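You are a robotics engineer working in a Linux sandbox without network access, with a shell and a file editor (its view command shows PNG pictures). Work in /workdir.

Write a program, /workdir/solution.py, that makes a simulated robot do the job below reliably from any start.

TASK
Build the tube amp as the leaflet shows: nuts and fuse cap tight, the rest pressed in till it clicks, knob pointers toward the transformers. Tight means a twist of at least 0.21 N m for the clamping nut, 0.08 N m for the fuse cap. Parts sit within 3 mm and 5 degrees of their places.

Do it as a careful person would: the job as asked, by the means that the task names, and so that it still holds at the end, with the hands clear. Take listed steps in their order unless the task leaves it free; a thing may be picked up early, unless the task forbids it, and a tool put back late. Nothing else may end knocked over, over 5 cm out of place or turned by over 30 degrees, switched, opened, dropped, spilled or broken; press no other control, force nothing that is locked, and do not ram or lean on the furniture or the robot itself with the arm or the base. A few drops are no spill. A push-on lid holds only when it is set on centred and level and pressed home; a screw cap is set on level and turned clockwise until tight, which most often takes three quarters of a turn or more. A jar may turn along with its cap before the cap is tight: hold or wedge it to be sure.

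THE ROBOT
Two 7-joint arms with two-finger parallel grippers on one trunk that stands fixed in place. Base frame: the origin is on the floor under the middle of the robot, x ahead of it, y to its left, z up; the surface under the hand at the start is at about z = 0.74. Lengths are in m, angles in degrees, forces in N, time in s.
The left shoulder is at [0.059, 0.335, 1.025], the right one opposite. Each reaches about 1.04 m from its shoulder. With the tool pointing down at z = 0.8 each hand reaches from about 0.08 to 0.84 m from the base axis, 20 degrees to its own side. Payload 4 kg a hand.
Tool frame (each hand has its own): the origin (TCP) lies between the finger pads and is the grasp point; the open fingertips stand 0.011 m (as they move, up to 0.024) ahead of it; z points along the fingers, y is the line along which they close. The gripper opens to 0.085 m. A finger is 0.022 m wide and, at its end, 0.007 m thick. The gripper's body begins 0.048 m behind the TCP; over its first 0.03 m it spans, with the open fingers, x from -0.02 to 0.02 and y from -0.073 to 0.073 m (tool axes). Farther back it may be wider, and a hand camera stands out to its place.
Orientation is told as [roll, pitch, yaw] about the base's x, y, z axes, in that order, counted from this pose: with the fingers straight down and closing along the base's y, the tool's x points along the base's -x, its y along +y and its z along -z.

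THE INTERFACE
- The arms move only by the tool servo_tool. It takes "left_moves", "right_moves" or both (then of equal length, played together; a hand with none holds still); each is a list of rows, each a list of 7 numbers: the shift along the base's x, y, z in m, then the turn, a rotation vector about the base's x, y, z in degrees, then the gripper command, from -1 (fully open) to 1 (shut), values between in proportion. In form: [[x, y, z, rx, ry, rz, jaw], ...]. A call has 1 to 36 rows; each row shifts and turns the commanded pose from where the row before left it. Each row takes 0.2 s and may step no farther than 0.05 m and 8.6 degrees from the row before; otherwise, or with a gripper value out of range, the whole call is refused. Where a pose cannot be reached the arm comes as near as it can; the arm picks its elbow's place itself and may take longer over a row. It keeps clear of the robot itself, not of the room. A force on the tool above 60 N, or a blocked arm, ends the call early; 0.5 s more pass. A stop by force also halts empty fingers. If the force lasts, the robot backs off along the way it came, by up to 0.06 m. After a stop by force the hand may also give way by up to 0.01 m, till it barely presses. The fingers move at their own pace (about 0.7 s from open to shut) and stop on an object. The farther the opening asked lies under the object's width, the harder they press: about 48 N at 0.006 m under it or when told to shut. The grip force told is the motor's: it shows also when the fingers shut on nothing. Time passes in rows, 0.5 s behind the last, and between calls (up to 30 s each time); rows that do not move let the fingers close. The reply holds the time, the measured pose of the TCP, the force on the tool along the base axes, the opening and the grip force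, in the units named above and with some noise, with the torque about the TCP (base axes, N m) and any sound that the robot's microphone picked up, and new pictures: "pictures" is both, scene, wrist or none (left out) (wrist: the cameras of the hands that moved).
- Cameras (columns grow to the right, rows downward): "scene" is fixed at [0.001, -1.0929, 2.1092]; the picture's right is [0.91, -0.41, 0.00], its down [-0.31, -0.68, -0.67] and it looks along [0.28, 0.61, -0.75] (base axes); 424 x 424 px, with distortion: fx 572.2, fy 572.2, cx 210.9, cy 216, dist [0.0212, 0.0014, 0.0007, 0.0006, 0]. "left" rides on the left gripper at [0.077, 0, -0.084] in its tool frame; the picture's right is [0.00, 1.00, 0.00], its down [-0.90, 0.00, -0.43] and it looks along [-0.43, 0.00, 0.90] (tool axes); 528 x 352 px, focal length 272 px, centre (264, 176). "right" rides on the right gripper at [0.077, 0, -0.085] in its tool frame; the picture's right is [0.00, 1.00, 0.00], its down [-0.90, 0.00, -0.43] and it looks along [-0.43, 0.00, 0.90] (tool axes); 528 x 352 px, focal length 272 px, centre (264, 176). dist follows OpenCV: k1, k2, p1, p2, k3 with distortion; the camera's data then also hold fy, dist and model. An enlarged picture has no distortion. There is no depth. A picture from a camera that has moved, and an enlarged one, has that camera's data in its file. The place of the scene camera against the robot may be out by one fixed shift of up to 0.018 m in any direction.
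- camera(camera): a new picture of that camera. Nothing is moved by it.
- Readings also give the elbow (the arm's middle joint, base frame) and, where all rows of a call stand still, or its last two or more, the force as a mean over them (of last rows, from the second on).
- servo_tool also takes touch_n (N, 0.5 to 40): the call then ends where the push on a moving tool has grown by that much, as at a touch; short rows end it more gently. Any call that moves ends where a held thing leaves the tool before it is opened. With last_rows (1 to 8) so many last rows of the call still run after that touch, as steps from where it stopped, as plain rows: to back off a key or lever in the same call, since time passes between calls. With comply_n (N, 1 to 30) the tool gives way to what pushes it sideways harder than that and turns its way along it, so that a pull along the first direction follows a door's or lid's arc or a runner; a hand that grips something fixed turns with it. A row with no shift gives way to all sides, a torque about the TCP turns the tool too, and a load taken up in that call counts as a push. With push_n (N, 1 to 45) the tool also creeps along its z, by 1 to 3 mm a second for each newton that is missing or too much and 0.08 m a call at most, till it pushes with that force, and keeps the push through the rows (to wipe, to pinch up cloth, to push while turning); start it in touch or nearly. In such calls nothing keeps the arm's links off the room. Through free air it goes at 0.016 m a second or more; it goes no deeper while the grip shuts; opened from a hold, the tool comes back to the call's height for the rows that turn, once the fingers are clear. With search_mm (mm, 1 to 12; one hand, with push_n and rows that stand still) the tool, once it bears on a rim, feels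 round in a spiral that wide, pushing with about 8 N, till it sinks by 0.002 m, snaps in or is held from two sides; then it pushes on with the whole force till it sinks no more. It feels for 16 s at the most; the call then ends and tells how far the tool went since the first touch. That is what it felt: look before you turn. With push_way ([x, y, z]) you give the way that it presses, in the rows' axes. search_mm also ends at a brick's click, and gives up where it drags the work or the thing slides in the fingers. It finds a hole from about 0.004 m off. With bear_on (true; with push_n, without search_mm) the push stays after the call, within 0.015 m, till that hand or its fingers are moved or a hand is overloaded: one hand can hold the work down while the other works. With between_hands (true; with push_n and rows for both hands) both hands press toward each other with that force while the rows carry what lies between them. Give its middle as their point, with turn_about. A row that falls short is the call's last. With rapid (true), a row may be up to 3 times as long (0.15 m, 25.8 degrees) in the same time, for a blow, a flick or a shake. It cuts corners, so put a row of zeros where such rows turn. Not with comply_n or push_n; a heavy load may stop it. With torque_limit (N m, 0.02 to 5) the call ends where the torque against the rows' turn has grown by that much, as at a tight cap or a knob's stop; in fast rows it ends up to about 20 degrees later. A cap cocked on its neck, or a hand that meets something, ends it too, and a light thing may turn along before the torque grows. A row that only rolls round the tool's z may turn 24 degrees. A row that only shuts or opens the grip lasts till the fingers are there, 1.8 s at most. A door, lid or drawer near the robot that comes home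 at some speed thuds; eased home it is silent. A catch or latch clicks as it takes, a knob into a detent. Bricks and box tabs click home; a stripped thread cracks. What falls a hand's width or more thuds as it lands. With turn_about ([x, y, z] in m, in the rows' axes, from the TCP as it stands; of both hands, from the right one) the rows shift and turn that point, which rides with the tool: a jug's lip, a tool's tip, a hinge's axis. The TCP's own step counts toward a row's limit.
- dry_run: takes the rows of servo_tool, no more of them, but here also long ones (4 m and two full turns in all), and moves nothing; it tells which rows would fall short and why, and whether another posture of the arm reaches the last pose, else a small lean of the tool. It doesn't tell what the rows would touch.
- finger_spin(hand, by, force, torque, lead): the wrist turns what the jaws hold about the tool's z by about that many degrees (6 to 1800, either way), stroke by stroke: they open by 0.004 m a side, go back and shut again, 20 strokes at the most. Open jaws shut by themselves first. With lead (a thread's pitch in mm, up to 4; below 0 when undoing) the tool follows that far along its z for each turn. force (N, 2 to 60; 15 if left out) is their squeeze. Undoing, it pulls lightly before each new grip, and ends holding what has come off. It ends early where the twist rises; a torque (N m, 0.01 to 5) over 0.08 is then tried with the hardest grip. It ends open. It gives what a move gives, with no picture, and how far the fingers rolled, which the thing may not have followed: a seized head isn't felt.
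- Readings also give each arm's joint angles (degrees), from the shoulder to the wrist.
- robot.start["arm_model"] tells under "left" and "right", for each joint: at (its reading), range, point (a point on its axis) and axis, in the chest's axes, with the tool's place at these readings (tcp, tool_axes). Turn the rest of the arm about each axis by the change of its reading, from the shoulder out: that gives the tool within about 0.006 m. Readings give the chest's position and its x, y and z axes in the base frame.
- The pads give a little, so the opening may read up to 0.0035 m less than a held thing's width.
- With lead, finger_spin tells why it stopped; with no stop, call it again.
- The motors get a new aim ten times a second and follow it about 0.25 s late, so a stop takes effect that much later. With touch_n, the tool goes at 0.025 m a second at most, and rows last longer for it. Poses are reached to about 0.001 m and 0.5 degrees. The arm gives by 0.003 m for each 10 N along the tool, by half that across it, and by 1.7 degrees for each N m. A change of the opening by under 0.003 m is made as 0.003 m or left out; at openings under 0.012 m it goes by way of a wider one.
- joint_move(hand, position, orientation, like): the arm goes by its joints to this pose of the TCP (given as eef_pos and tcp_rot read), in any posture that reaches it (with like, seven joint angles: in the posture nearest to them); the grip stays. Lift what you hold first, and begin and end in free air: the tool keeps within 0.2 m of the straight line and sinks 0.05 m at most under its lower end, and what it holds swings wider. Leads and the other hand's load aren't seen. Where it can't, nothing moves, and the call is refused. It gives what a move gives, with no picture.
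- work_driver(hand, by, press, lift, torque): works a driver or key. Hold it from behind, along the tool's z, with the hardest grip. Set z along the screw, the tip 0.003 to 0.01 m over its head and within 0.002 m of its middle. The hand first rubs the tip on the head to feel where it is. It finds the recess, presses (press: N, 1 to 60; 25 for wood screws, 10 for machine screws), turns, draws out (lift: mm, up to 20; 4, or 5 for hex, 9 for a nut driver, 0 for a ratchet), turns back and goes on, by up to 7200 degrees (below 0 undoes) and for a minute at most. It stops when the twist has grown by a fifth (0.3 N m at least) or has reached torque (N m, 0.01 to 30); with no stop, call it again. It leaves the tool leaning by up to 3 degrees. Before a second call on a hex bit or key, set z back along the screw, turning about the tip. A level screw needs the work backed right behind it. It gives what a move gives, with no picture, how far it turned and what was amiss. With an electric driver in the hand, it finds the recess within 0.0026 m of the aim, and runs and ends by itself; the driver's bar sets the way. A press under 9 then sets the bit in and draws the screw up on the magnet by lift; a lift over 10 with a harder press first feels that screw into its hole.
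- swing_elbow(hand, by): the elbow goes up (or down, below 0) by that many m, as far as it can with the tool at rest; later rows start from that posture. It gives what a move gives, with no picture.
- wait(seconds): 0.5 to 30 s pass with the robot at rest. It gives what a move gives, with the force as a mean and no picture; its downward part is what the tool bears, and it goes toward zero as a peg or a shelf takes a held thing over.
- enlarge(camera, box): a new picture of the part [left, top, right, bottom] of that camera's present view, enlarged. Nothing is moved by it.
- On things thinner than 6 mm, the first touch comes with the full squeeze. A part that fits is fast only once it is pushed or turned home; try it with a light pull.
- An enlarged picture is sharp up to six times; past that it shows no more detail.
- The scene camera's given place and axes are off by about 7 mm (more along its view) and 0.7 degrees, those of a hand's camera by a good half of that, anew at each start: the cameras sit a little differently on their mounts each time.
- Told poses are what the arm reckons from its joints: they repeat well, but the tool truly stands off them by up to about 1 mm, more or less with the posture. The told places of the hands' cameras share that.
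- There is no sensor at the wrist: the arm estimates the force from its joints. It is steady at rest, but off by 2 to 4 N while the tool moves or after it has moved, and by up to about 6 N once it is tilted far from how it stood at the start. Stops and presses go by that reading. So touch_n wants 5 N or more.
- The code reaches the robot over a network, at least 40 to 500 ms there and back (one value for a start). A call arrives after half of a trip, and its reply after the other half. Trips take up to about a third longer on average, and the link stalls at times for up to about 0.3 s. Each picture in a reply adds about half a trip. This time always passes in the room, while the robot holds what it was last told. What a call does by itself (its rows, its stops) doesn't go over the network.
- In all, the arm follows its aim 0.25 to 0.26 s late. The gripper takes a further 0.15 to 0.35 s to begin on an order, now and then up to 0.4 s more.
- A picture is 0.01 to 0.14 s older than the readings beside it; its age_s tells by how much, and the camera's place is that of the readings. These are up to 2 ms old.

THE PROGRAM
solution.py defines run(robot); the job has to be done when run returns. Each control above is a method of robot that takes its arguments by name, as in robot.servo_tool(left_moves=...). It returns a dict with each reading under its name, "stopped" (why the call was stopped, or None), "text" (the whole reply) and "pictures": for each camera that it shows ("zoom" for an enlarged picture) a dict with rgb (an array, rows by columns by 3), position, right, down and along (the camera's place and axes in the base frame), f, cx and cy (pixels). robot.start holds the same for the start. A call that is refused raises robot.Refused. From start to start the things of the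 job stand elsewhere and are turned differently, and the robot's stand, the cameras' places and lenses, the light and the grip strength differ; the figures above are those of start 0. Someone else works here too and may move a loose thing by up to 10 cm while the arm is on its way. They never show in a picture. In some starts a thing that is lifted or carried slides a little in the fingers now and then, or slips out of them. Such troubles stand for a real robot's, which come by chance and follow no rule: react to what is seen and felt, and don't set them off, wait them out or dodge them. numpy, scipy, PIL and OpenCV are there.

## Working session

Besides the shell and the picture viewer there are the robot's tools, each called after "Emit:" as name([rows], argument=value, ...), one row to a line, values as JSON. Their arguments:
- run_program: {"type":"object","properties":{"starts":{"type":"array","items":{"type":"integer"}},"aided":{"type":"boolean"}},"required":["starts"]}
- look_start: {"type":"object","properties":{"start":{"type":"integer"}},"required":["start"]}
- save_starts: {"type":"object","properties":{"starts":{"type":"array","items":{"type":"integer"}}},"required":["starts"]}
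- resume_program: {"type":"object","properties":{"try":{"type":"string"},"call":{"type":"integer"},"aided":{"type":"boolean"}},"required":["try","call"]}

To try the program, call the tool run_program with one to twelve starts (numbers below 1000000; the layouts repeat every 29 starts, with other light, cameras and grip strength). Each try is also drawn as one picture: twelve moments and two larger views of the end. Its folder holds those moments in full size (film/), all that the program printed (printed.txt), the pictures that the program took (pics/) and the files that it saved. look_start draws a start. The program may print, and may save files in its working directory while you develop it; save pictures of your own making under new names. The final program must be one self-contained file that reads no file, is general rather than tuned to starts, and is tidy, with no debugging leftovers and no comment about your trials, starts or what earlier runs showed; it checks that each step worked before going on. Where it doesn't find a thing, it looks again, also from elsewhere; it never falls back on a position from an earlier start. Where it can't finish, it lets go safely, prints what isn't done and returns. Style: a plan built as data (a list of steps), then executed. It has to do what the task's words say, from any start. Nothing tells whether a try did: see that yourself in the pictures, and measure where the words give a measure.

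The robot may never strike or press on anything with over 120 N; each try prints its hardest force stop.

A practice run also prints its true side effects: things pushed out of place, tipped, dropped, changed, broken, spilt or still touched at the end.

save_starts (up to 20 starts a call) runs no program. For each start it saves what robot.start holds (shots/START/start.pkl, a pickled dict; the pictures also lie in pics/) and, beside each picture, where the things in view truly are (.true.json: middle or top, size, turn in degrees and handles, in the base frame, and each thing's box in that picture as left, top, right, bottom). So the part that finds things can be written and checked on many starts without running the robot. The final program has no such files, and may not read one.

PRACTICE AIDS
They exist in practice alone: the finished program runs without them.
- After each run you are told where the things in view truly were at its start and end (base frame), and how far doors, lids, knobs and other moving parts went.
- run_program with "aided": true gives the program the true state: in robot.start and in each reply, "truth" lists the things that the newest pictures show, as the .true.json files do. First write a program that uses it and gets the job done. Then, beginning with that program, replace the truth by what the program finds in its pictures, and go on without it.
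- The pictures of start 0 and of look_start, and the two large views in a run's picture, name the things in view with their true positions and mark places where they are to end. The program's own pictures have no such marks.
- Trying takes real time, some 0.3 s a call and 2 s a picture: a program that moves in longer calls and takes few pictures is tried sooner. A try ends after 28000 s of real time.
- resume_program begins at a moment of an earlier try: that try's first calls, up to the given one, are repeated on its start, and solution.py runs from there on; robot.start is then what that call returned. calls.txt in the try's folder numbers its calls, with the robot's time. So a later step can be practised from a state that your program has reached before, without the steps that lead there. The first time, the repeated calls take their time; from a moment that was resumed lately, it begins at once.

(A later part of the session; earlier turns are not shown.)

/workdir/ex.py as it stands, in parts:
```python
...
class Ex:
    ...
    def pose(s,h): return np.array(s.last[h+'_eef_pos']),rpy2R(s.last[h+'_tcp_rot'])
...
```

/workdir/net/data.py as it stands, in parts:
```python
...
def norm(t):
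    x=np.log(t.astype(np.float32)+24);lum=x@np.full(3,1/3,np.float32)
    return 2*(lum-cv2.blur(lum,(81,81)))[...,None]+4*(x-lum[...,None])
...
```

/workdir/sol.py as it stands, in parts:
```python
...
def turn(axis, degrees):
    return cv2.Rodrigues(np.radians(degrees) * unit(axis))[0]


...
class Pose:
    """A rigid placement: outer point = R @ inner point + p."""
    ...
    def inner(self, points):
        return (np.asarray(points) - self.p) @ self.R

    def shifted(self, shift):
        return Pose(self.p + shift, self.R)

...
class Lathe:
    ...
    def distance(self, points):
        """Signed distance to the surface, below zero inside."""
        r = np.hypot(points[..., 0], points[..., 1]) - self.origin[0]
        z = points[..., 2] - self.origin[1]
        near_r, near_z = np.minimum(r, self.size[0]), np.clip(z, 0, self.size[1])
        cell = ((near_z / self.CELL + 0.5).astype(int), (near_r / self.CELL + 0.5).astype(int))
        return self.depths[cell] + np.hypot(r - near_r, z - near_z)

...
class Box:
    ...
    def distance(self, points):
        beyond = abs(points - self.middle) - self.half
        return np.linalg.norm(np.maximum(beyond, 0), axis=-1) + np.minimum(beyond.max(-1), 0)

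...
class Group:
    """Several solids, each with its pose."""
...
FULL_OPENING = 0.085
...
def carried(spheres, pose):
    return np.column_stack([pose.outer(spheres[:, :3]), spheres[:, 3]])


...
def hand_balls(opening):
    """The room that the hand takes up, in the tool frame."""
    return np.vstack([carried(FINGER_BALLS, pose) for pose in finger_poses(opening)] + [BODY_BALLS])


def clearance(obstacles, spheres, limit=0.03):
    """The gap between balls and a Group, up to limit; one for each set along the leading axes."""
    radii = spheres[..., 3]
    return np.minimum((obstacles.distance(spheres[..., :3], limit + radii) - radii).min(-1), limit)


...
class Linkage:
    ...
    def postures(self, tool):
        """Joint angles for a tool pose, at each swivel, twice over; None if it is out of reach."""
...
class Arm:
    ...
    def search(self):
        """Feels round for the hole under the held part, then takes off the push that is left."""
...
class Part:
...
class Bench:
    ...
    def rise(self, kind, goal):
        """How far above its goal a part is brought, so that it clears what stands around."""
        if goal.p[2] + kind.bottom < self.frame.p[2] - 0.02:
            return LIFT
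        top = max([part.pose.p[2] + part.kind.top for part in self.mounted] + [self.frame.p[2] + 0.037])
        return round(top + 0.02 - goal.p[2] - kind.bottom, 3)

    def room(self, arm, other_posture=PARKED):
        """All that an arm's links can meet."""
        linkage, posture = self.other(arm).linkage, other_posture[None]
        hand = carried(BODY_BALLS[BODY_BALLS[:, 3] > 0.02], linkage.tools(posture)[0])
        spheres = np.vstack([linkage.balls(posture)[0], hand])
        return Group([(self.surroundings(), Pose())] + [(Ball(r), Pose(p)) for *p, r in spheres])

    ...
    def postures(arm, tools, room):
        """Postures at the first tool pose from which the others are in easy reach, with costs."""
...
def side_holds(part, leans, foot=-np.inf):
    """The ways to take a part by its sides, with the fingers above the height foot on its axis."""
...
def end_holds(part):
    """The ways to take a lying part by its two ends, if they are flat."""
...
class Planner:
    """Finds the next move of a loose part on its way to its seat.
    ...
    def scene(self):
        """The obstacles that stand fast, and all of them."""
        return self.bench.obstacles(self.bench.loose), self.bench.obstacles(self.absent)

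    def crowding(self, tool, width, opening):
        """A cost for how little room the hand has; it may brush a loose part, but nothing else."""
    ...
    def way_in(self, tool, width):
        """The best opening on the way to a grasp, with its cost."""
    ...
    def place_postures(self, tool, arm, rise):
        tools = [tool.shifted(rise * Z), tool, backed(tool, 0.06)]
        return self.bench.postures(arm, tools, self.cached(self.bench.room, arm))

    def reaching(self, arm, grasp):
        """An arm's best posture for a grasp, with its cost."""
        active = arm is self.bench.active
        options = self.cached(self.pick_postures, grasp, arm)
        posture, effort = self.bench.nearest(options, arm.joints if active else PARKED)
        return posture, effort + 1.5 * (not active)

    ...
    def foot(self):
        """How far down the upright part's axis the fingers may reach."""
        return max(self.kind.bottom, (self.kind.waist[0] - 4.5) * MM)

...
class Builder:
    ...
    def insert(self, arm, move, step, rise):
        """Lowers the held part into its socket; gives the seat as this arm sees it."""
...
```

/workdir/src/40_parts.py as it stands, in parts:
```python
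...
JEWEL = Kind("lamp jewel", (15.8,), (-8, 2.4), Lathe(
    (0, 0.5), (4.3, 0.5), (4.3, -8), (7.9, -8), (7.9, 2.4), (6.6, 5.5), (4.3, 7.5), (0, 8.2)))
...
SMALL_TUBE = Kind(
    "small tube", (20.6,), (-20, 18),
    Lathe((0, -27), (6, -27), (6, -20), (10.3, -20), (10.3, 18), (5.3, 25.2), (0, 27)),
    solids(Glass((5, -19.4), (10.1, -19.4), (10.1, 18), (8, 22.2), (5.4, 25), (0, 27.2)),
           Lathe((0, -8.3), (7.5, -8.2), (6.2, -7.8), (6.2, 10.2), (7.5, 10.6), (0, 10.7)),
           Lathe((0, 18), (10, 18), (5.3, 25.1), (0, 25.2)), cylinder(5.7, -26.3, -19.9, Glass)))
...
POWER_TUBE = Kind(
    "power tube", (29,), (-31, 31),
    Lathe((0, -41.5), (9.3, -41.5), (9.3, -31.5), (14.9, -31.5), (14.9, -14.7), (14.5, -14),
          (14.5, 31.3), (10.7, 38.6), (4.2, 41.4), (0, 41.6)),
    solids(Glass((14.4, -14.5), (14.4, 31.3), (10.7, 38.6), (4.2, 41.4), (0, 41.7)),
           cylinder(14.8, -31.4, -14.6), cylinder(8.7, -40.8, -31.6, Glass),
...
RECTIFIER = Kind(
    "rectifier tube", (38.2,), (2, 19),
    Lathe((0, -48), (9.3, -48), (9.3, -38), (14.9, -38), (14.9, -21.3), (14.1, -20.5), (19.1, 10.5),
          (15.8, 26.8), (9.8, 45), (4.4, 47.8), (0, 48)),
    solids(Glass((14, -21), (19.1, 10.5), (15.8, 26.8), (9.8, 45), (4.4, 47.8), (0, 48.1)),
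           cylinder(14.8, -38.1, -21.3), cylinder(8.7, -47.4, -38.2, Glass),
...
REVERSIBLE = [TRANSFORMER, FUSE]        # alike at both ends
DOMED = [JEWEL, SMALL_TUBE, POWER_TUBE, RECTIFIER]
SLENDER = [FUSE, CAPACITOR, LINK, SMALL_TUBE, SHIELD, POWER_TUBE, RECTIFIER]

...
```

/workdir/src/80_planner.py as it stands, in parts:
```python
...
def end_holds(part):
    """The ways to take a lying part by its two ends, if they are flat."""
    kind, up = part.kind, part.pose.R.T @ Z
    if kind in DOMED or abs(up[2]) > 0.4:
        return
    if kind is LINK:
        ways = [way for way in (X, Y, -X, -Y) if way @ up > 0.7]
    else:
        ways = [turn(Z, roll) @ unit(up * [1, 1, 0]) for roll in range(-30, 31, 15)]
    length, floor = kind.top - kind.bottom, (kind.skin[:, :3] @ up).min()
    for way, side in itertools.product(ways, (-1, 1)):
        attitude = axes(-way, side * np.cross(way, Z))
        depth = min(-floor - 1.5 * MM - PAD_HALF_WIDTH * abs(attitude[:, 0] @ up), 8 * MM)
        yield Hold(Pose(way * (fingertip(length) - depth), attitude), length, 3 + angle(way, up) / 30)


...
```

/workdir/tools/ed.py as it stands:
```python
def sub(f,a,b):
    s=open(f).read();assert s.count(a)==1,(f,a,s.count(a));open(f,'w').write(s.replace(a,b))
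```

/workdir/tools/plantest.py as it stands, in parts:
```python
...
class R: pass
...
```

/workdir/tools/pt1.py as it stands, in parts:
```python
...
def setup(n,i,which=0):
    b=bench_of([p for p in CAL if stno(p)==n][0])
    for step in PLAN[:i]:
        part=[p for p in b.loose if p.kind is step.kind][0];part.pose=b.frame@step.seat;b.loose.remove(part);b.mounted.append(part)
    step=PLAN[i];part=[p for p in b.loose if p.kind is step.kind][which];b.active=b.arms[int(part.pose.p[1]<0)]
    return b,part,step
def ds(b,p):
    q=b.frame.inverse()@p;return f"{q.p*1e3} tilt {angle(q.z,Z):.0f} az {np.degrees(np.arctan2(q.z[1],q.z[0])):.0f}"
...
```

View /tmp/a.png

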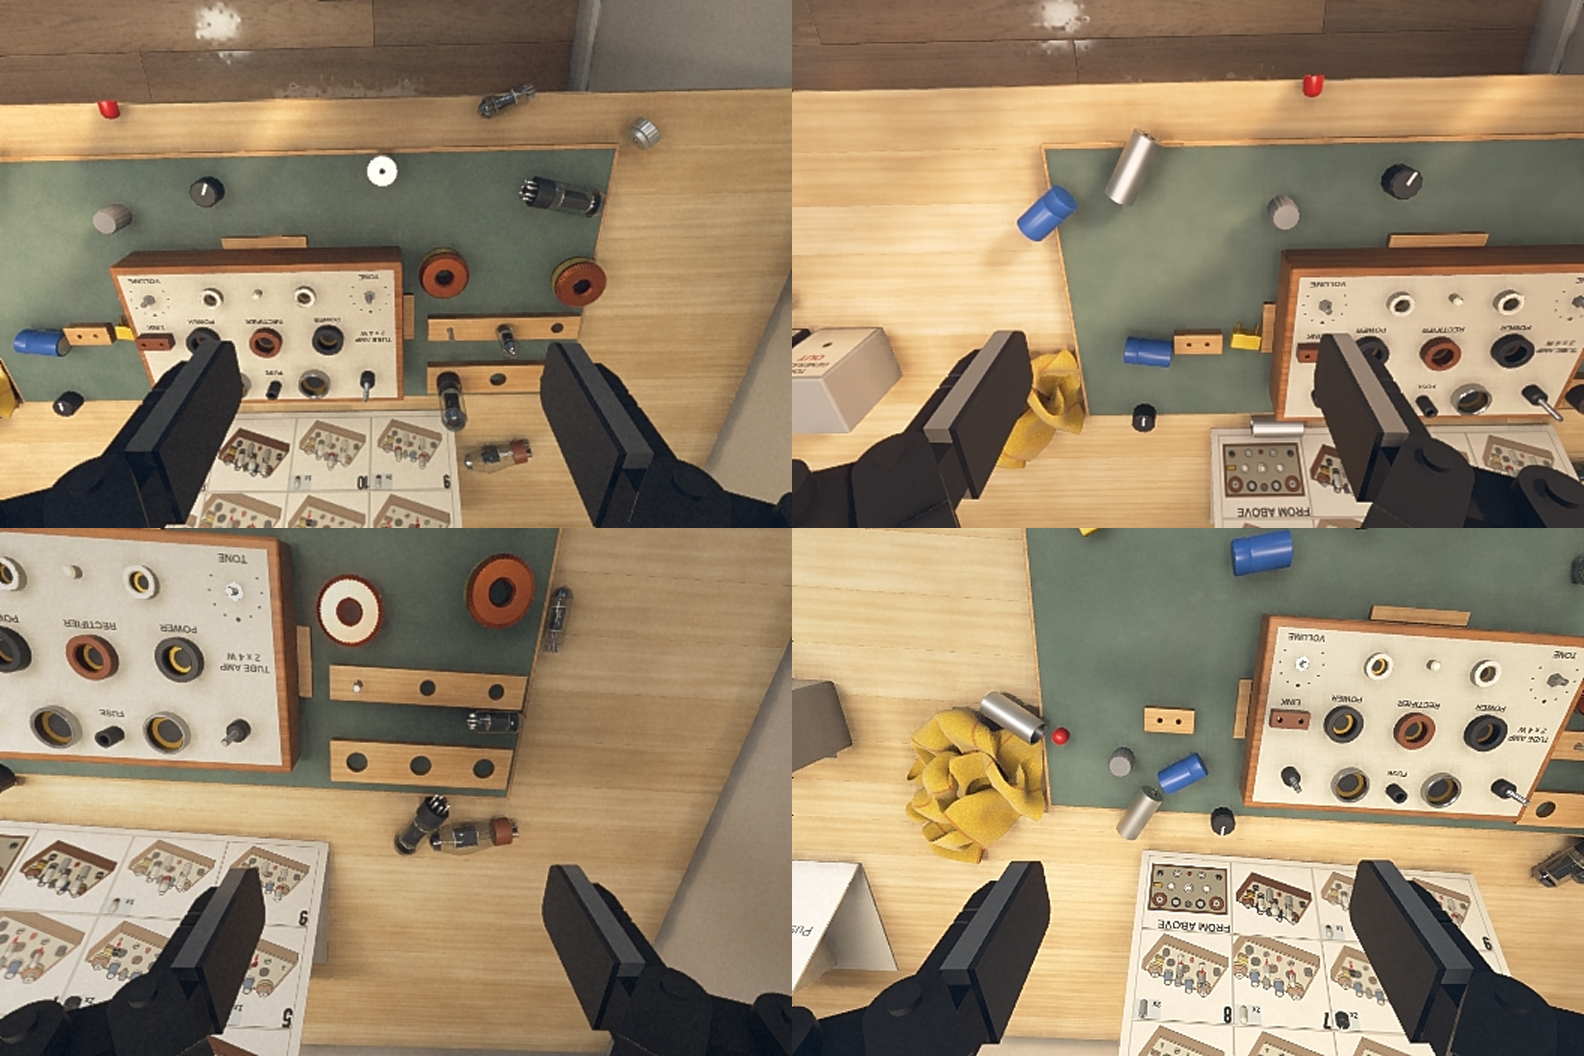

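```bash
cd /workdir && python3 - <<'E'
import sys;sys.path.insert(0,'tools')
from ed import sub
f='src/80_planner.py'
sub(f,'''    """The ways to take a lying part by its two ends, if they are flat."""
    kind, up = part.kind, part.pose.R.T @ Z
    if kind in DOMED or abs(up[2]) > 0.4:
        return
''','''    """The ways to take a lying part by its two ends."""
    kind, up = part.kind, part.pose.R.T @ Z
    length, floor = kind.top - kind.bottom, (kind.skin[:, :3] @ up).min()
    if length > FULL_OPENING - 0.015 or abs(up[2]) > 0.4:
        return
''')
sub(f,'''for roll in range(-30, 31, 15)]
    length, floor = kind.top - kind.bottom, (kind.skin[:, :3] @ up).min()
''','''for roll in range(-30, 31, 5)]
''')
sub('src/40_parts.py','DOMED = [JEWEL, SMALL_TUBE, POWER_TUBE, RECTIFIER]\n','')
E
python3 build.py; export OMP_NUM_THREADS=1 OPENBLAS_NUM_THREADS=1; cd tools; python3 pt1.py 20,12,3 6,14,3
```

```text
20 small tube [ 41.9 329.9 -37.9] tilt 92 az 91 base [520.4 326.3 762.4]
   seat 0.2s None
   stand_up 0.0s None
   lay_down 3.4s left E cost 20.6 hold 3.1 reach 0.6 in 3.4 q [-1. 33.  0. 99. -3. 48.  6.] goal [-70.  215.  -37.9] tilt 90 az 34
6 tube shield [ 144.  -132.1  -45.8] tilt 90 az 90 base [ 784.9 -156.   754.9]
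   seat 0.3s None
   stand_up 0.0s None
   lay_down 5.6s right E cost 17.7 hold 3.3 reach 0.8 in 0.3 q [ 15.  62.   0.  41.   2.  67. -13.] goal [  80.  -295.   -34.1] tilt 90 az 118
```

```bash
cd /workdir/tools; export OMP_NUM_THREADS=1 OPENBLAS_NUM_THREADS=1; nohup python3 plantest.py 6,20,3,16,28,0,1,2,4,5,7,8,9,10,11 > /tmp/pa.txt 2>&1 &
cd /workdir/tools; export OMP_NUM_THREADS=1 OPENBLAS_NUM_THREADS=1; nohup python3 plantest.py 12,13,14,15,17,18,19,21,22,23,24,25,26,27 > /tmp/pb.txt 2>&1 &
cd /workdir; grep -n "finge\|screw" runs/015_start4/log.txt | cut -c1-420; grep -c . runs/015_start4/log.txt; grep "===" runs/015_start4/log.txt
```

```text
265:#302 t518 finge r  {'by': 1440, 'force': 25, 'torque': 0.11199999999999999, 'lead': 1} -> [510.5  51.2 839.3] w37.6 F [-0.  0. -0.]  ['stops so far: 1, the hardest at 60 N', 'fingers rolled: 709.0', 'strokes: 6', 'stopped: the twist at the wrist rose to the torque asked for']
266:  screw [0.4 0.3 1.9] the twist at the wrist rose to the torque asked for
299:#335 t633 finge r  {'by': 1440, 'force': 25, 'torque': 0.294, 'lead': 1} -> [506.2 157.  854.6] w44.4 F [-1.  1.  1.]  ['stops so far: 1, the hardest at 60 N', 'fingers rolled: 1030.0', 'strokes: 6']
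300:  screw [0.7 0.5 1.5] None
301:#336 t693 finge r  {'by': 1440, 'force': 25, 'torque': 0.294, 'lead': 1} -> [506.  157.  853.1] w44.4 F [-1. -0.  2.]  ['stops so far: 1, the hardest at 60 N', 'fingers rolled: 710.0', 'strokes: 5']
302:  screw [0.5 0.5 0. ] None
303:#337 t747 finge r  {'by': 1440, 'force': 25, 'torque': 0.294, 'lead': 1} -> [505.8 156.9 851.5] w44.8 F [-0. -0.  0.]  ['stops so far: 1, the hardest at 60 N', 'fingers rolled: 430.0', 'strokes: 5', 'stopped: the twist at the wrist rose to the torque asked for']
304:  screw [ 0.3  0.4 -1.6] the twist at the wrist rose to the torque asked for
330:clamping nut: the fingers did not close on the clamping nut
356:#390 t886 finge l  {'by': 1440, 'force': 25, 'torque': 0.294, 'lead': 1} -> [495.5 -52.6 855.5] w44.4 F [ 1. -0. -0.]  ['stops so far: 1, the hardest at 60 N', 'fingers rolled: 880.0', 'strokes: 6']
357:  screw [-0.4  1.1  3.4] None
358:#391 t947 finge l  {'by': 1440, 'force': 25, 'torque': 0.294, 'lead': 1} -> [495.6 -53.3 853. ] w44.4 F [-0.  1.  0.]  ['stops so far: 1, the hardest at 60 N', 'fingers rolled: 710.0', 'strokes: 5']
359:  screw [-0.3  0.4  0.9] None
360:#392 t1014 finge l  {'by': 1440, 'force': 25, 'torque': 0.294, 'lead': 1} -> [495.4 -52.9 851.5] w44.0 F [ 1.  2. -0.]  ['stops so far: 1, the hardest at 60 N', 'fingers rolled: 578.0', 'strokes: 6', 'stopped: the twist at the wrist rose to the torque asked for']
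361:  screw [-0.5  0.8 -0.6] the twist at the wrist rose to the torque asked for
1247
=== step 0 fuse call 163 t 227 cpu 10 pic69
=== step 1 ring transformer call 196 t 281 cpu 11 pic76
=== step 2 ring transformer call 238 t 357 cpu 13 pic83
=== step 3 fuse cap call 277 t 420 cpu 14 pic90
=== step 4 clamping nut call 311 t 531 cpu 15 pic97
=== step 5 clamping nut call 346 t 760 cpu 17 pic104
=== step 6 can capacitor call 401 t 1027 cpu 19 pic115
=== step 7 can capacitor call 456 t 1131 cpu 21 pic122
=== step 8 lamp jewel call 509 t 1222 cpu 22 pic129
=== step 9 bridging link call 556 t 1300 cpu 23 pic136
=== step 10 pointer knob call 645 t 1476 cpu 25 pic147
=== step 11 pointer knob call 698 t 1569 cpu 26 pic154
=== step 12 small tube call 743 t 1645 cpu 27 pic161
=== step 13 small tube call 796 t 1734 cpu 28 pic168
=== step 14 tube shield call 844 t 1812 cpu 29 pic175
=== step 15 tube shield call 901 t 1909 cpu 31 pic183
=== step 16 power tube call 949 t 1996 cpu 32 pic190
=== step 17 power tube call 998 t 2077 cpu 34 pic197
=== step 18 rectifier tube call 1046 t 2152 cpu 35 pic204
```

```bash
cd /workdir; awk '/=== step 6/,/=== step 7/' runs/015_start4/log.txt | cut -c1-260 | tail -75; cat runs/015_start4/printed.txt | head -20
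```

```text
=== step 6 can capacitor call 401 t 1027 cpu 19 pic115
#402 t1030 joint l   -> [ 472.   330.2 1573.5] w38.0 F [-1.  3.  0.] q [ -1 -15   0  60  -1  60 -88]  ['stops so far: 1, the hardest at 60 N']
#403 t1033 joint r   -> [ 543.2 -161.6 1179.2] w38.0 F [-1. -1.  1.] q [ 10   6  -8  83  -1  61 -68]  ['stops so far: 1, the hardest at 60 N']
#404 t1035 joint r   -> [ 319.2 -105.6  896.5] w38.0 F [-0. -0.  0.] q [ 17  28 -21 105  -1  63 -36]  ['stops so far: 1, the hardest at 60 N']
#405 t1036 wait r  {'seconds': 0.5} -> [ 320.  -105.5  896.7] w38.0 F [ 0. -0.  0.]  ['stops so far: 1, the hardest at 60 N']
#407 t1040 joint r   -> [285.9 -72.1 896.9] w38.0 F [-0.  0.  1.] q [ 42  28 -22 105  20  66  16]  ['stops so far: 1, the hardest at 60 N']
#408 t1041 wait r  {'seconds': 0.5} -> [286.4 -72.2 897.1] w38.0 F [-1.  0.  1.]  ['stops so far: 1, the hardest at 60 N']
  inspect pic116 can capacitor [-157.  -167.8  -34.9] tilt 90 az 6 sup 0.61 sure 9.4 n2
  move right lean 45 cost 11.2 seat open 34 goal [56. 45. 24.] up 1
#410 t1050 joint r   -> [ 356.3 -101.2  840.8] w38.0 F [-0.  1.  1.] q [ 12  57 -25  79   0  87 150]  ['stops so far: 1, the hardest at 60 N']
#411 t1051 servo r n1 [0. 0. 0.] j0.20  -> [ 356.3 -101.2  840.8] w34.0 F [-0.  1.  1.]  ['stops so far: 1, the hardest at 60 N']
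#413 t1053 servo r n5 [-38.6  -2.4 -39.2] j0.20  -> [ 316.9 -104.5  801.5] w34.0 F [1. 2. 1.]  ['stops so far: 1, the hardest at 60 N']
#414 t1056 servo r n5 [-17.6  -1.1 -17.7] j0.20 {'touch_n': 10} -> [ 299.1 -105.   783.8] w34.0 F [1. 0. 2.]  ['stops so far: 1, the hardest at 60 N']
#415 t1057 servo r n1 [0. 0. 0.] j1.00  -> [ 299.2 -105.1  783.8] w27.2 F [1. 0. 2.]  ['stops so far: 1, the hardest at 60 N']
#416 t1058 wait r  {'seconds': 0.5} -> [ 299.2 -105.   783.8] w27.2 F [1. 0. 2.]  ['stops so far: 1, the hardest at 60 N']
#417 t1059 servo r n3 [ 0.  0. 20.] j1.00  -> [ 299.3 -105.5  803.3] w27.2 F [0. 1. 0.]  ['stops so far: 1, the hardest at 60 N']
#418 t1060 servo r n3 [ 0.  0. 50.] j1.00  -> [ 299.1 -104.7  853.7] w27.2 F [1. 0. 0.]  ['stops so far: 1, the hardest at 60 N']
#419 t1063 joint r   -> [434.9 -59.6 904.6] w27.2 F [-2. -0. -1.] q [ 42  41 -13  82  30  79 104]  ['stops so far: 1, the hardest at 60 N']
#420 t1065 joint r   -> [464.3 -23.2 978.9] w27.2 F [-2.  0. -2.] q [ 46  38 -16  76  39  85  96]  ['stops so far: 1, the hardest at 60 N']
#421 t1067 joint r   -> [491.7 101.9 899.4] w27.2 F [-2. -2. -1.] q [ 58  47 -13  83  63  66  59]  ['stops so far: 1, the hardest at 60 N']
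#422 t1069 servo r n6 [  0.   0. -37.] j1.00  -> [491.5 101.4 862.9] w27.2 F [-2.  0.  0.]  ['stops so far: 1, the hardest at 60 N']
  load 0.26 0.71 [ 1.7 -0.   2.6] [ 0.  -1.9 -0. ] [0.29 0.26] 0.4
  chassis 0.61 [0.04 0.24 0.04]
#425 t1071 servo r n6 [-0.2  0.4 -8.2] j1.00  -> [491.3 102.  854.9] w27.2 F [-1. -0.  2.]  ['stops so far: 1, the hardest at 60 N']
#426 t1073 servo r n9 [  0.3  -0.  -16. ] j1.00 {'touch_n': 8} -> [491.5 102.  849.7] w27.2 F [-3.  1.  1.]  ['stops so far: 1, the hardest at 60 N', 'stopped in row 5 (right hand): the force on the tool changed by as much as was asked']
  touch [-0.1  0.   8. ] [-2.   1.1 -0.1] False
#427 t1084 servo r n5 [0. 0. 0.] j1.00 {'push_n': 10, 'search_mm': 4, 'push_way': [0, 0, -1]} -> [491.5 102.7 846.8] w27.6 F [-2. -2.  0.]  ['the right tool went since the first touch: [0.0, 0.0007, -0.0031]', 'stops so far: 1, the hardest at 60 N', 'stopped i
  search [-0.1  0.7  5.1] [-1.7 -1.4 -1.3] False
#428 t1085 servo r n3 [0. 0. 0.] j1.00  -> [491.9 102.3 846.9] w27.6 F [-2. -3.  1.]  ['stops so far: 1, the hardest at 60 N']
  press [0. 0. 0.] 9.2 [-0.4  0.4 -0.1] [0.  0.  0.1] False
#429 t1087 servo r n6 [ 0.  0. -6.] j1.00  -> [491.7 102.4 846.8] w27.6 F [-4. -5.  9.]  ['stops so far: 1, the hardest at 60 N']
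  press [-2.6 -1.7  8.5] 9.1 [-0.2  0.3 -6. ] [ 0.1 -0.3  0.1] False
#430 t1089 servo r n6 [-0.5 -0.3 -6. ] j1.00  -> [491.5 102.2 845.5] w27.6 F [-4. -6. 16.]  ['stops so far: 1, the hardest at 60 N']
  press [-2.6 -2.7 15.1] 7.8 [ -0.5   0.2 -10.7] [ 0.1 -0.9 -0.1] False
#431 t1090 servo r n5 [-0.5 -0.5 -5.5] j1.00  -> [491.4 102.4 845.2] w27.6 F [-7. -8. 24.]  ['stops so far: 1, the hardest at 60 N']
  press [-5.4 -4.6 23.5] 7.5 [ -0.9  -0.6 -15.9] [ 0.1 -1.3 -0.3] False
#432 t1092 servo r n6 [ 0.9  0.6 15.9] j1.00  -> [491.8 102.3 845.5] w27.6 F [-0. -3.  1.]  ['stops so far: 1, the hardest at 60 N']
#433 t1094 servo r n1 [0. 0. 0.] j0.16  -> [490.5 102.8 845.3] w36.4 F [-2. -1. -1.]  ['stops so far: 1, the hardest at 60 N']
#434 t1095 wait r  {'seconds': 0.5} -> [490.6 102.7 845.4] w36.4 F [-2. -1. -1.]  ['stops so far: 1, the hardest at 60 N']
#435 t1096 servo r n6 [-39.1  12.5  43.8] j0.16  -> [451.7 115.1 889.1] w36.4 F [-1. -2.  0.]  ['stops so far: 1, the hardest at 60 N']
#436 t1098 servo r n1 [0. 0. 0.] j1.00  -> [451.3 115.2 889. ] w0.0 F [-2. -2.  0.]  ['stops so far: 1, the hardest at 60 N']
#437 t1100 joint r   -> [480.2  96.8 961.7] w0.0 F [-2. -1. -1.] q [ 44  46 -25  60  38  82  49]  ['stops so far: 1, the hardest at 60 N']
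#438 t1102 joint r   -> [508.8  96.5 913.2] w0.0 F [-1.  0.  1.] q [ 30  53 -34  55  27  79  32]  ['stops so far: 1, the hardest at 60 N']
#439 t1103 servo r n5 [  0.   0. -25.] j1.00  -> [509.3  95.9 888.8] w0.0 F [-1. -0.  0.]  ['stops so far: 1, the hardest at 60 N']
#440 t1105 servo r n9 [ -0.3   0.5 -18. ] j1.00 {'touch_n': 7} -> [509.2  96.5 876.5] w0.0 F [-1. -0.  1.]  ['stops so far: 1, the hardest at 60 N', 'stopped in row 8 (right hand): the force on the tool changed by as much as was asked']
  top [0.2 0.1 3.1] [-0.8 -0.5  1.4]
#441 t1107 servo r n3 [0. 0. 0.] j1.00  -> [509.1  96.7 876.5] w0.0 F [-1.  0.  1.]  ['stops so far: 1, the hardest at 60 N']
  press [0. 0. 0.] 7.1 [ 0.1 -0.2  0. ] [-0.2 -0.1  0.1] False
#442 t1108 servo r n6 [ 0.  0. -6.] j1.00  -> [509.1  96.8 876.4] w0.0 F [-3. -2.  9.]  ['stops so far: 1, the hardest at 60 N']
  press [-1.9 -2.2  8.6] 7.0 [ 0.1 -0.3 -5.9] [-0.1 -0.2  0.1] False
#443 t1110 servo r n6 [-0.4 -0.4 -6. ] j1.00  -> [509.3  96.9 876.4] w0.0 F [-4. -4. 18.]  ['stops so far: 1, the hardest at 60 N']
  press [-3.7 -4.2 17.2] 7.0 [ -0.5  -0.8 -11.9] [-0.1 -0.3  0.1] False
#444 t1112 servo r n6 [-0.7 -0.8 -6. ] j1.00  -> [509.5  97.  876.3] w0.0 F [-5. -4. 26.]  ['stops so far: 1, the hardest at 60 N']
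  press [-4.  -4.1 25.1] 6.9 [ -1.4  -1.8 -17.8] [ 0.  -0.5  0.1] False
#445 t1114 servo r n6 [-0.8 -0.8 -6. ] j1.00  -> [508.4  96.9 871.9] w0.0 F [-5. -4. 29.]  ['heard: snap', 'stops so far: 1, the hardest at 60 N']
  press [-4.  -4.  27.9] 2.5 [ -1.1  -2.5 -19.4] [ 0.3 -0.7  0.1] False
#446 t1116 servo r n6 [-0.8 -0.8 -6. ] j1.00  -> [508.3  96.8 871.8] w0.0 F [-5. -5. 35.]  ['stops so far: 1, the hardest at 60 N']
  press [-4.3 -4.7 34.5] 2.4 [ -1.8  -3.2 -25.3] [ 0.4 -1.  -0. ] False
#447 t1118 servo r n6 [-0.9 -0.9 -6. ] j1.00  -> [508.2  96.8 871.7] w0.0 F [-6. -6. 43.]  ['stops so far: 1, the hardest at 60 N']
  press [-4.9 -6.2 42.3] 2.3 [ -2.6  -4.1 -31.2] [ 0.4 -1.2 -0. ] False
#448 t1119 servo r n5 [-1.  -1.2 -3.2] j1.00  -> [508.1  96.7 871.6] w0.0 F [-6. -6. 48.]  ['stops so far: 1, the hardest at 60 N']
  press [-4.8 -5.5 47.3] 2.2 [ -3.5  -5.3 -34.3] [ 0.6 -1.4 -0.1] False
#449 t1122 servo r n9 [ 3.5  5.3 34.3] j1.00  -> [508.3  97.2 871.9] w0.0 F [-1. -1.  4.]  ['stops so far: 1, the hardest at 60 N']
#450 t1123 servo r n3 [ 0.9 -0.3 41.8] j1.00  -> [508.7  97.5 913.7] w0.0 F [-1. -0.  0.]  ['stops so far: 1, the hardest at 60 N']
#451 t1124 joint r   -> [508.8  87.7 970.6] w0.0 F [-1. -0. -1.] q [ 29  50 -37  51  27  86  33]  ['stops so far: 1, the hardest at 60 N']
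#452 t1125 wait r  {'seconds': 0.5} -> [509.2  87.5 969.9] w0.0 F [-1. -0. -0.]  ['stops so far: 1, the hardest at 60 N']
#454 t1130 joint r   -> [476.1  96.2 966. ] w0.0 F [-0. -0.  0.] q [ 36  38 -31  75  38  66 106]  ['stops so far: 1, the hardest at 60 N']
#455 t1131 wait r  {'seconds': 0.5} -> [475.8  96.5 966. ] w0.0 F [ 0. -1.  0.]  ['stops so far: 1, the hardest at 60 N']
  seen [-0.3  0.1 -0.3] 0.0 0.0 0.72 False
=== step 7 can capacitor call 456 t 1131 cpu 21 pic122
```

```bash
cd /workdir; for r in 4 5 8 25; do awk '/=== step 10/,/=== step 12/' runs/015_start$r/log.txt | grep "^  \(move\|spin\|load\|seen\|touch\|top\)" | cut -c1-100; done; grep -h "search_mm" runs/015_start*/log.txt | sed 's/.*stopped/stopped/' | sort | uniq -c; grep -h "stopped" runs/015_start*/log.txt | grep -v "search_mm\|finge" | sed 's/.*stopped/stopped/; s/row [0-9]*//' | sort | uniq -c; cat /tmp/pa.txt /tmp/pb.txt
```

```text
  move right lean 0 cost 2.3 seat open 39 goal [-54. 112.  12.] up 1
  spin 0.75 [-0.   0.   0.6]
  load 0.59 0.59 [ 0.2 -0.1  0.4] [-0.1  0.6 -0.1] [0.39 0.42] 0.66
  touch [-0.2  0.5  9.1] [ 0.4 -0.7 -0.8] False
  top [-0.8  0.3 -1.4] [-0.9 -1.2  4.1]
  seen [-0.  -0.1 -0.5] 0.0 1.9 0.66 False
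  move right lean 15 cost 5.7 seat open 39 goal [ -54. -112.   12.] up 1
  spin 0.85 [-0. -0.  0.]
  load 0.56 0.57 [-0.1 -0.   0.2] [0.  0.6 0. ] [0.4  0.42] 0.67
  touch [0.  0.4 1. ] [ 0.7 -0.6  0.9] False
  top [ 0.   0.2 -0.2] [-1.7 -0.2  1.4]
  seen [ 0.2 -0.  -0.4] 0.0 0.3 0.68 False
  move right lean 0 cost 2.1 seat open 39 goal [-54. 112.  12.] up 1
  spin 0.77 [-0.  -0.   0.3]
  load 0.61 0.61 [-0.6  0.   0.3] [-0.1  0.3 -0. ] [0.4  0.42] 0.65
  touch [0.3 0.4 0.8] [0.3 0.4 1.5] False
  top [-0.3 -0.  -1.2] [-1.6  0.1  3.6]
  seen [ 0.2 -0.1 -0.5] 0.0 1.6 0.72 False
  move right lean 0 cost 2.4 seat open 39 goal [ -54. -112.   12.] up 1
  spin 0.7 [-0.   0.  -0.2]
  load 0.57 0.57 [-0.1 -0.1  0.1] [ 0.   0.7 -0. ] [0.4  0.41] 0.75
  touch [0.1 0.1 1.2] [-0.2  0.7  1.4] False
  top [ 0.3 -0.2 -0.2] [-1.5 -0.2  6. ]
  seen [ 0.2  0.3 -0.4] 0.0 0.6 0.71 False
  move right lean 0 cost 2.5 seat open 39 goal [-54. 112.  12.] up 1
  spin 0.75 [-0.   0.  -0.1]
  load 0.58 0.58 [-0.1  0.1  0.2] [0.  0.3 0. ] [0.4  0.45] 0.75
  touch [-0.   0.1  8.6] [ 0.4 -0.7  0.3] False
  top [-0.1  0.2 -1.1] [-1.9  0.3  3.1]
  seen [ 0.1 -0.1 -0.3] 0.0 -1.4 0.72 False
  move right lean 60 cost 10.5 stage open 39 goal [-100. -310.  -38.] up 1
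  spin 0.81 [ 0.   0.  -1.5]
  load 0.63 0.64 [-0.1  0.1  0.3] [-0.   0.1  0. ] [0.4  0.45] 0.67
  move right lean 0 cost 2.1 seat open 39 goal [ -54. -112.   12.] up 1
  spin 0.8 [ 0.   0.  -0.5]
  load 0.55 0.55 [-0.2  0.   0.1] [-0.1  0.3  0. ] [0.41 0.46] 0.75
  touch [-0.   0.2  1.4] [ 0.3 -1.6  0.5] False
  top [ 0.6 -0.3 -1.2] [-1.9 -0.3  4.3]
  seen [ 0.   0.3 -0.4] 0.0 0.6 0.69 False
  move right lean 0 cost 1.7 seat open 39 goal [-54. 112.  12.] up 1
  spin 0.81 [-0.  -0.  -0.1]
  load 0.68 0.68 [ 0.3 -0.1 -0. ] [0. 0. 0.] [0.39 0.41] 0.66
  touch [-0.   0.2  1.2] [ 0.  -0.5  2.4] False
  top [ 0.2 -0.1 -0.5] [ 1.  -0.4  1.6]
  seen [-0.2  0.5 -0.3] 0.0 1.1 0.75 False
  move right lean 0 cost 3.5 seat open 39 goal [ -54. -112.   12.] up 1
  spin 0.79 [-0.  -0.   0.1]
  load 0.64 0.64 [ 0.1 -0.  -0.1] [-0.   0.8 -0. ] [0.4  0.41] 0.65
  touch [-0.1  0.2  1.1] [-1.1 -0.6  0.3] False
  top [ 0.4 -0.2 -1.5] [0.4 0.6 4.8]
  seen [ 0.3  0.1 -0.2] 0.0 0.9 0.75 False
      1 #218 t376 servo l n5 [0. 0. 0.] j1.00 {'push_n': 10, 'search_mm': 4, 'push_way': [0, 0, -1]} -> [590.7 118.3 861.6] w0.0 F [ 3. -0.  8.]  ['the left tool went since the first touch: [-0.002, -0.0001, 0.0]']
      1 #941 t1936 servo r n5 [0. 0. 0.] j1.00 {'push_n': 10, 'search_mm': 4, 'push_way': [0, 0, -1]} -> [479.9  93.5 852.4] w28.5 F [-7. 11.  9.]  ['the right tool went since the first touch: [0.0011, -0.0019, -0.0009]']
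      1 stopped in row 5 (left hand): it sank and bears again, or is held from two sides; the commanded pose is now the measured one']
      6 stopped in row 5 (right hand): it sank and bears again, or is held from two sides; the commanded pose is now the measured one']
      2 stopped (left hand): the held thing left the tool; the commanded pose is now the measured one
      2 stopped (left hand): the held thing left the tool; the commanded pose is now the measured one']
     39 stopped in  (left hand): the force on the tool changed by as much as was asked']
      1 stopped in  (left hand): the held thing left the tool; the commanded pose is now the measured one']
     41 stopped in  (right hand): the force on the tool changed by as much as was asked']
      1 stopped in  (right hand): the force on the tool passed its limit at 60 N (the readings are from after the stop); the commanded pose is now the measured one']
```

```bash
cd /workdir; python3 - <<'E'
import re,collections
T=collections.defaultdict(list)
for r in (4,5,8,25):
    k=None;sn=0;po=0
    for l in open(f'runs/015_start{r}/log.txt'):
        if l.startswith('==='): k=' '.join(l.split()[3:5]).replace(' call','')
        m=re.match(r'  (touch|search|top) \[(.*?)\]',l)
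        if m: T[k].append(m[1][:3].replace('tou','|')+m[2].split()[2])
        if 'heard' in l: T[k].append(re.search("heard: ([^']*)",l)[1])
for k,v in T.items(): print(k,' '.join(v))
E
cat /tmp/pa.txt /tmp/pb.txt
```

```text
fuse |-2. |-1.8 |-1.8 |-2.2
ring transformer |-0.8 |-0.4 |38.5 sea38.5 |-0.1 |-0.4 |-0.2 |0.2 |-0.3
fuse cap |4.2 |3.8 |3.7 |3.4
clamping nut |4.9 |5. |5.7 |5. |5. |5. |4.6 |4.
can capacitor |8. sea5.1 top3.1 snap |5.1 snap top-1.2 |6.8 snap top-0.4 |5.8 snap top-0.9 |8.4 sea5.4 snap top-1. |6.9 snap top-0.7 |5.4 snap top-1.3 |5.9 top2.3 snap
lamp jewel |1.6 snap top-1. |1.1 top0.1 snap |1. top0.3 snap |0.9 snap top-1.2
bridging link |10. sea0.6 snap top-0.7 |1.5 top0.7 snap |10.9 sea2. snap top-0.5 |13.5 sea4.1 snap top-0.6
pointer knob |9.1 sea1.3 snap top-1.4 |1. top-0.2 snap |0.8 snap top-1.2 |1.2 top-0.2 snap |8.6 sea1.2 snap top-1.1 |1.4 snap top-1.2 |1.2 top-0.5 snap |1.1 snap top-1.5
small tube |1.6 snap top0.6 |1.9 snap top0.8 |1.7 snap top0.4 |3.6 snap top0.7 |1.1 snap top1.3 |2.3 snap top1. |3.4 snap top0.5 snap |1.5 top0.5
tube shield |1.3 top0.4 pop snap, snap |-1. top0.2 pop snap, snap |-0.5 top0.3 snap |-1.1 snap top-0.7 |1.9 top0.4 snap |-0.8 snap top-0.6 |8. snap top-0.9 |1.3 snap top-0.7
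power tube |1.7 snap top-0.5 |1.8 snap top-0.5 |1.2 snap top-0.5 |2.2 snap top-0.4 |1.2 snap top-0.4 |0.4 snap top-0.5 |7.7 sea0.7 snap top-1.1 |2.1 snap top-0.7
rectifier tube |2.8 |1.4 snap top-0.2 |2.6 snap pop |2.2 snap top-0.6 |1.9 snap top-0.3 |1.9 snap top-0.7
0 28s nut:r45S17 l0F4 nut:l60S17 r0F3 link:r135L37 r60F15 power:l90L18 l45F7 [14s] 
1 8s nut:r60S16 r0F2 link:r45F16 shiel:l45F17 power:l60S14 l0F2 
2 15s capac:r60F14 link:r90L25 l45F15 small:l45F16 shiel:r90L14 r30F6 
3 21s link:l45F18 power:l90L18 l45F7 [12s] power:lRL17 l60F9 
4 9s nut:r15S11 r0F2 capac:r60F15 link:r45F14 shiel:l60F16 
5 16s link:r45F13 power:l90L17 l45F7 [11s] recti:l60F15 
6 158s fuse:r15F14 [49s] cap:NONE [64s] nut:l90L24 r60S14 l0F3 [26s] jewel:r90L25 r30F16 link:rEL27 r45F12 shiel:rEL19 r30F6 recti:l110L17 l45F7 
12 45s cap:r15S11 l0F3 nut:l90L24 l60S13 l0F2 [28s] link:r60F17 power:l90L16 r45F8 [10s] 
13 20s link:r90L22 l45F13 knob:r90L21 l45F11 small:(power tube)l90L17 l60F9 [11s] shiel:r60F14 
14 33s link:NONE [18s] shiel:r90L18 r45F8 [8s] 
15 21s nut:l30S13 l0F2 capac:r90L17 r45F7 link:r110L29 l45F14 small:l60S14 l0F1 recti:l90L17 l45F9 
17 22s cap:l60S16 r0F3 nut:l30S15 l0F1 link:(tube shield)r90L19 r45F13 shiel:l60F14 power:r90L18 r45F7 [12s] 
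18 27s cap:r60S15 r0F2 nut:l45S10 l0F2 capac:r110L17 r45F8 link:r135L28 r60F13 power:r90L15 r45F8 [10s] 
19 22s link:r90L23 l45F14 small:l90L21 r45F10 shiel:l60F13 power:l90L19 r45F9 [11s] 
21 28s capac:r90L16 r45F7 capac:l90L18 r45F8 link:r90L23 l45F13 small:r90L19 r30F7 small:l110L19 r45F10 power:r60F16 
22 28s jewel:r135L34 r30F17 link:r90L25 l45F15 knob:r60S18 r0F3 small:l90L16 l30F7 power:l90L14 l45F7 [13s] recti:l90L17 l45F8 
23 26s capac:rEL19 r45F8 [18s] link:r90L29 l45F15 
```

```bash
cd /workdir && export OMP_NUM_THREADS=1 OPENBLAS_NUM_THREADS=1; cat > /tmp/d.py <<'E'
import sys;sys.path.insert(0,'/workdir/tools')
from pt1 import *
def who(G,sp):
    d=[(clearance(Group([m]),sp),k) for k,m in enumerate(G.members)];g,k=min(d);m=G.members[k]
    j=(Group([m]).distance(sp[:,:3],.1)-sp[:,3]).argmin()
    return f"{g*1e3:.1f} {type(m[0]).__name__} {b.frame.inner(G.middles[k])*1e3} ball {j}/{len(sp)} {b.frame.inner(sp[j,:3])*1e3}"
for n,i,w in ((6,3,0),(14,9,0)):
    b,part,step=setup(n,i,w);print(n,ds(b,part.pose),'frame',b.frame.p*1e3,'leaflet',ds(b,b.leaflet));P=Planner(b,part,step);fixed,ob=P.scene();pose=part.pose
    for o in b.loose:
        if np.linalg.norm(o.pose.p-pose.p)<.11: print('   near',o.kind.name,ds(b,o.pose))
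    if n==6:
        for st in (PLAN[3],PLAN[4],PLAN[5]):
          seat=b.frame@st.seat;h=min(side_holds(Part(st.kind,seat),{0:0},P.foot()),key=lambda h:h.cost)
          for yaw in range(0,360,30):
            t=Pose((seat@h.tool).p,turn(Z,yaw)@DOWN);print(yaw,[(len(P.place_postures(t,a,b.rise(st.kind,seat))[0]),len(b.postures(a,[t],b.room(a))[0]),a.linkage.postures(t.shifted(.06*Z)) is not None) for a in b.arms],P.crowding(t,h.width,h.width+.008))
          print([np.linalg.norm(t.p-WRIST_TO_TCP*t.z-a.linkage.shoulder) for a in b.arms],b.rise(st.kind,seat))
        continue
    H=sorted([*side_holds(part,LYING_LEANS),*end_holds(part)],key=lambda h:h.cost+min(50,P.way_in(pose@h.tool,h.width)[0])+min(50,*[P.reaching(a,pose@h.tool)[1] for a in b.arms]))
    for h in H[:14]:
        t=pose@h.tool;print('  ',b.frame.R.T@t.z,round(h.cost,1),[float(round(P.reaching(a,t)[1],1)) for a in b.arms],who(fixed,carried(hand_balls(round(h.width+.006,3)),t)),'|',who(ob,carried(hand_balls(round(h.width+.006,3)),t)))
E
python3 /tmp/d.py; cat /tmp/pa.txt /tmp/pb.txt | tail -n +8
```

```text
6 [-128.8 -148.   -35.4] tilt 0 az 138 frame [636.9 -28.4 800.9] leaflet [156.5  -1.4 -57.8] tilt 0 az 60
   near pointer knob [-153.9  -46.8  -38.3] tilt 0 az -154
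   near fuse cap [-128.8 -148.   -35.4] tilt 0 az 138
   near lamp jewel [-231.  -128.5  -53.1] tilt 91 az 2
0 [(0, 0, False), (37, 37, True)] 1.692711865184094e-30
30 [(0, 0, False), (12, 22, True)] 1.692711865184094e-30
60 [(0, 0, False), (37, 37, True)] 1.692711865184094e-30
90 [(0, 0, False), (37, 37, True)] 1.692711865184094e-30
120 [(0, 0, False), (37, 37, True)] 1.692711865184094e-30
150 [(0, 0, False), (37, 37, True)] 1.692711865184094e-30
180 [(0, 0, False), (37, 37, True)] 1.692711865184094e-30
210 [(0, 0, False), (37, 37, True)] 1.692711865184094e-30
240 [(0, 0, False), (37, 37, True)] 1.692711865184094e-30
270 [(0, 0, False), (37, 37, True)] 1.692711865184094e-30
300 [(0, 0, False), (37, 37, True)] 1.692711865184094e-30
330 [(0, 0, False), (37, 37, True)] 1.692711865184094e-30
[np.float64(0.7403107073589001), np.float64(0.7161570537349125)] 0.047
0 [(20, 20, True), (0, 0, False)] 1.692711865184094e-30
30 [(32, 32, True), (0, 0, False)] 1.692711865184094e-30
60 [(32, 32, True), (0, 0, False)] 1.692711865184094e-30
90 [(32, 32, True), (0, 0, False)] 1.692711865184094e-30
120 [(32, 32, True), (0, 0, False)] 1.692711865184094e-30
150 [(32, 32, True), (0, 0, False)] 1.692711865184094e-30
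180 [(32, 32, True), (0, 0, False)] 1.692711865184094e-30
210 [(32, 32, True), (0, 0, False)] 1.692711865184094e-30
240 [(32, 32, True), (0, 0, False)] 1.692711865184094e-30
270 [(32, 32, True), (0, 0, False)] 1.692711865184094e-30
300 [(32, 32, True), (0, 0, False)] 1.692711865184094e-30
330 [(22, 23, True), (0, 0, False)] 1.692711865184094e-30
[np.float64(0.6867323346405688), np.float64(0.7579830514457043)] 0.031
0 [(0, 0, False), (14, 18, True)] 1.692711865184094e-30
30 [(0, 0, False), (22, 23, True)] 1.692711865184094e-30
60 [(0, 0, False), (30, 30, True)] 1.692711865184094e-30
90 [(0, 0, False), (30, 30, True)] 1.692711865184094e-30
120 [(0, 0, False), (30, 30, True)] 1.692711865184094e-30
150 [(0, 0, False), (30, 30, True)] 1.692711865184094e-30
180 [(0, 0, False), (30, 30, True)] 1.692711865184094e-30
210 [(0, 0, False), (30, 30, True)] 1.692711865184094e-30
240 [(0, 0, False), (30, 30, True)] 1.692711865184094e-30
270 [(0, 0, False), (30, 30, True)] 1.692711865184094e-30
300 [(0, 0, False), (30, 30, True)] 1.692711865184094e-30
330 [(0, 0, False), (30, 30, True)] 1.692711865184094e-30
[np.float64(0.7933130448488869), np.float64(0.6746919414505781)] 0.031
14 [ -46.4 -341.1  -41. ] tilt 90 az 92 frame [444.8 -81.5 799.5] leaflet [184.1 -73.5 -58.5] tilt 0 az -70
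   near tube shield [-111.3 -346.3  -34. ] tilt 90 az -168
   near bridging link [ -46.4 -341.1  -41. ] tilt 90 az 92
   [ 0.  0. -1.] 1.1 [inf, 0.9] 3.6 Box [-30.  -0. -54.] ball 13/95 [ -71.3 -347.8  -44.4] | 3.6 Box [-30.  -0. -54.] ball 13/95 [ -71.3 -347.8  -44.4]
   [ 0.  0. -1.] 1.1 [inf, 1.1] 3.6 Box [-30.  -0. -54.] ball 51/95 [ -71.3 -347.8  -44.4] | 3.6 Box [-30.  -0. -54.] ball 51/95 [ -71.3 -347.8  -44.4]
   [ 0.  0. -1.] 3.0 [inf, 0.8] 3.1 Box [-30.  -0. -54.] ball 0/95 [ -57.  -358.4  -44.9] | 3.1 Box [-30.  -0. -54.] ball 0/95 [ -57.  -358.4  -44.9]
   [ 0.  0. -1.] 1.3 [inf, 0.9] 3.6 Box [-30.  -0. -54.] ball 13/95 [ -71.2 -349.8  -44.4] | 3.6 Box [-30.  -0. -54.] ball 13/95 [ -71.2 -349.8  -44.4]
   [ 0.  0. -1.] 1.5 [inf, 0.9] 3.6 Box [-30.  -0. -54.] ball 13/95 [ -71.4 -343.8  -44.4] | 3.6 Box [-30.  -0. -54.] ball 13/95 [ -71.4 -343.8  -44.4]
   [ 0.  0. -1.] 1.5 [inf, 1.1] 3.6 Box [-30.  -0. -54.] ball 51/95 [ -71.4 -343.8  -44.4] | 3.6 Box [-30.  -0. -54.] ball 51/95 [ -71.4 -343.8  -44.4]
   [ 0.  0. -1.] 1.3 [inf, 1.1] 3.6 Box [-30.  -0. -54.] ball 51/95 [ -71.2 -349.8  -44.4] | 3.6 Box [-30.  -0. -54.] ball 51/95 [ -71.2 -349.8  -44.4]
   [ 0.  0. -1.] 2.2 [inf, 0.9] 3.6 Box [-30.  -0. -54.] ball 13/95 [ -71.4 -341.8  -44.4] | 3.6 Box [-30.  -0. -54.] ball 13/95 [ -71.4 -341.8  -44.4]
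   [ 0.  0. -1.] 3.0 [inf, 1.5] 3.1 Box [-30.  -0. -54.] ball 38/95 [ -57.  -358.4  -44.9] | 3.1 Box [-30.  -0. -54.] ball 38/95 [ -57.  -358.4  -44.9]
   [ 0.  0. -1.] 2.2 [inf, 1.1] 3.6 Box [-30.  -0. -54.] ball 51/95 [ -71.4 -341.8  -44.4] | 3.6 Box [-30.  -0. -54.] ball 51/95 [ -71.4 -341.8  -44.4]
   [ 0.  0. -1.] 2.0 [inf, 0.9] 3.6 Box [-30.  -0. -54.] ball 13/95 [ -71.1 -351.8  -44.4] | 3.6 Box [-30.  -0. -54.] ball 13/95 [ -71.1 -351.8  -44.4]
   [ 0.  -0.3 -1. ] 2.4 [inf, 1.1] 2.8 Box [-30.  -0. -54.] ball 39/95 [ -71.8 -327.5  -45.2] | 2.8 Box [-30.  -0. -54.] ball 39/95 [ -71.8 -327.5  -45.2]
   [ 0.  -0.3 -1. ] 2.4 [inf, 1.1] 2.8 Box [-30.  -0. -54.] ball 39/95 [ -71.8 -328.5  -45.2] | 2.8 Box [-30.  -0. -54.] ball 39/95 [ -71.8 -328.5  -45.2]
   [ 0.  0. -1.] 3.2 [inf, 0.9] 3.6 Box [-30.  -0. -54.] ball 13/95 [ -71.5 -339.8  -44.4] | 3.6 Box [-30.  -0. -54.] ball 13/95 [ -71.5 -339.8  -44.4]
12 45s cap:r15S11 l0F3 nut:l90L24 l60S13 l0F2 [28s] link:r60F17 power:l90L16 r45F8 [10s] 
13 20s link:r90L22 l45F13 knob:r90L21 l45F11 small:(power tube)l90L17 l60F9 [11s] shiel:r60F14 
14 33s link:NONE [18s] shiel:r90L18 r45F8 [8s] 
15 21s nut:l30S13 l0F2 capac:r90L17 r45F7 link:r110L29 l45F14 small:l60S14 l0F1 recti:l90L17 l45F9 
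17 22s cap:l60S16 r0F3 nut:l30S15 l0F1 link:(tube shield)r90L19 r45F13 shiel:l60F14 power:r90L18 r45F7 [12s] 
18 27s cap:r60S15 r0F2 nut:l45S10 l0F2 capac:r110L17 r45F8 link:r135L28 r60F13 power:r90L15 r45F8 [10s] 
19 22s link:r90L23 l45F14 small:l90L21 r45F10 shiel:l60F13 power:l90L19 r45F9 [11s] 
21 28s capac:r90L16 r45F7 capac:l90L18 r45F8 link:r90L23 l45F13 small:r90L19 r30F7 small:l110L19 r45F10 power:r60F16 
22 28s jewel:r135L34 r30F17 link:r90L25 l45F15 knob:r60S18 r0F3 small:l90L16 l30F7 power:l90L14 l45F7 [13s] recti:l90L17 l45F8 
23 26s capac:rEL19 r45F8 [18s] link:r90L29 l45F15 
24 28s link:r90L26 l45F14 [16s] shiel:r90L16 r45F7 
25 7s small:l60F14 
```

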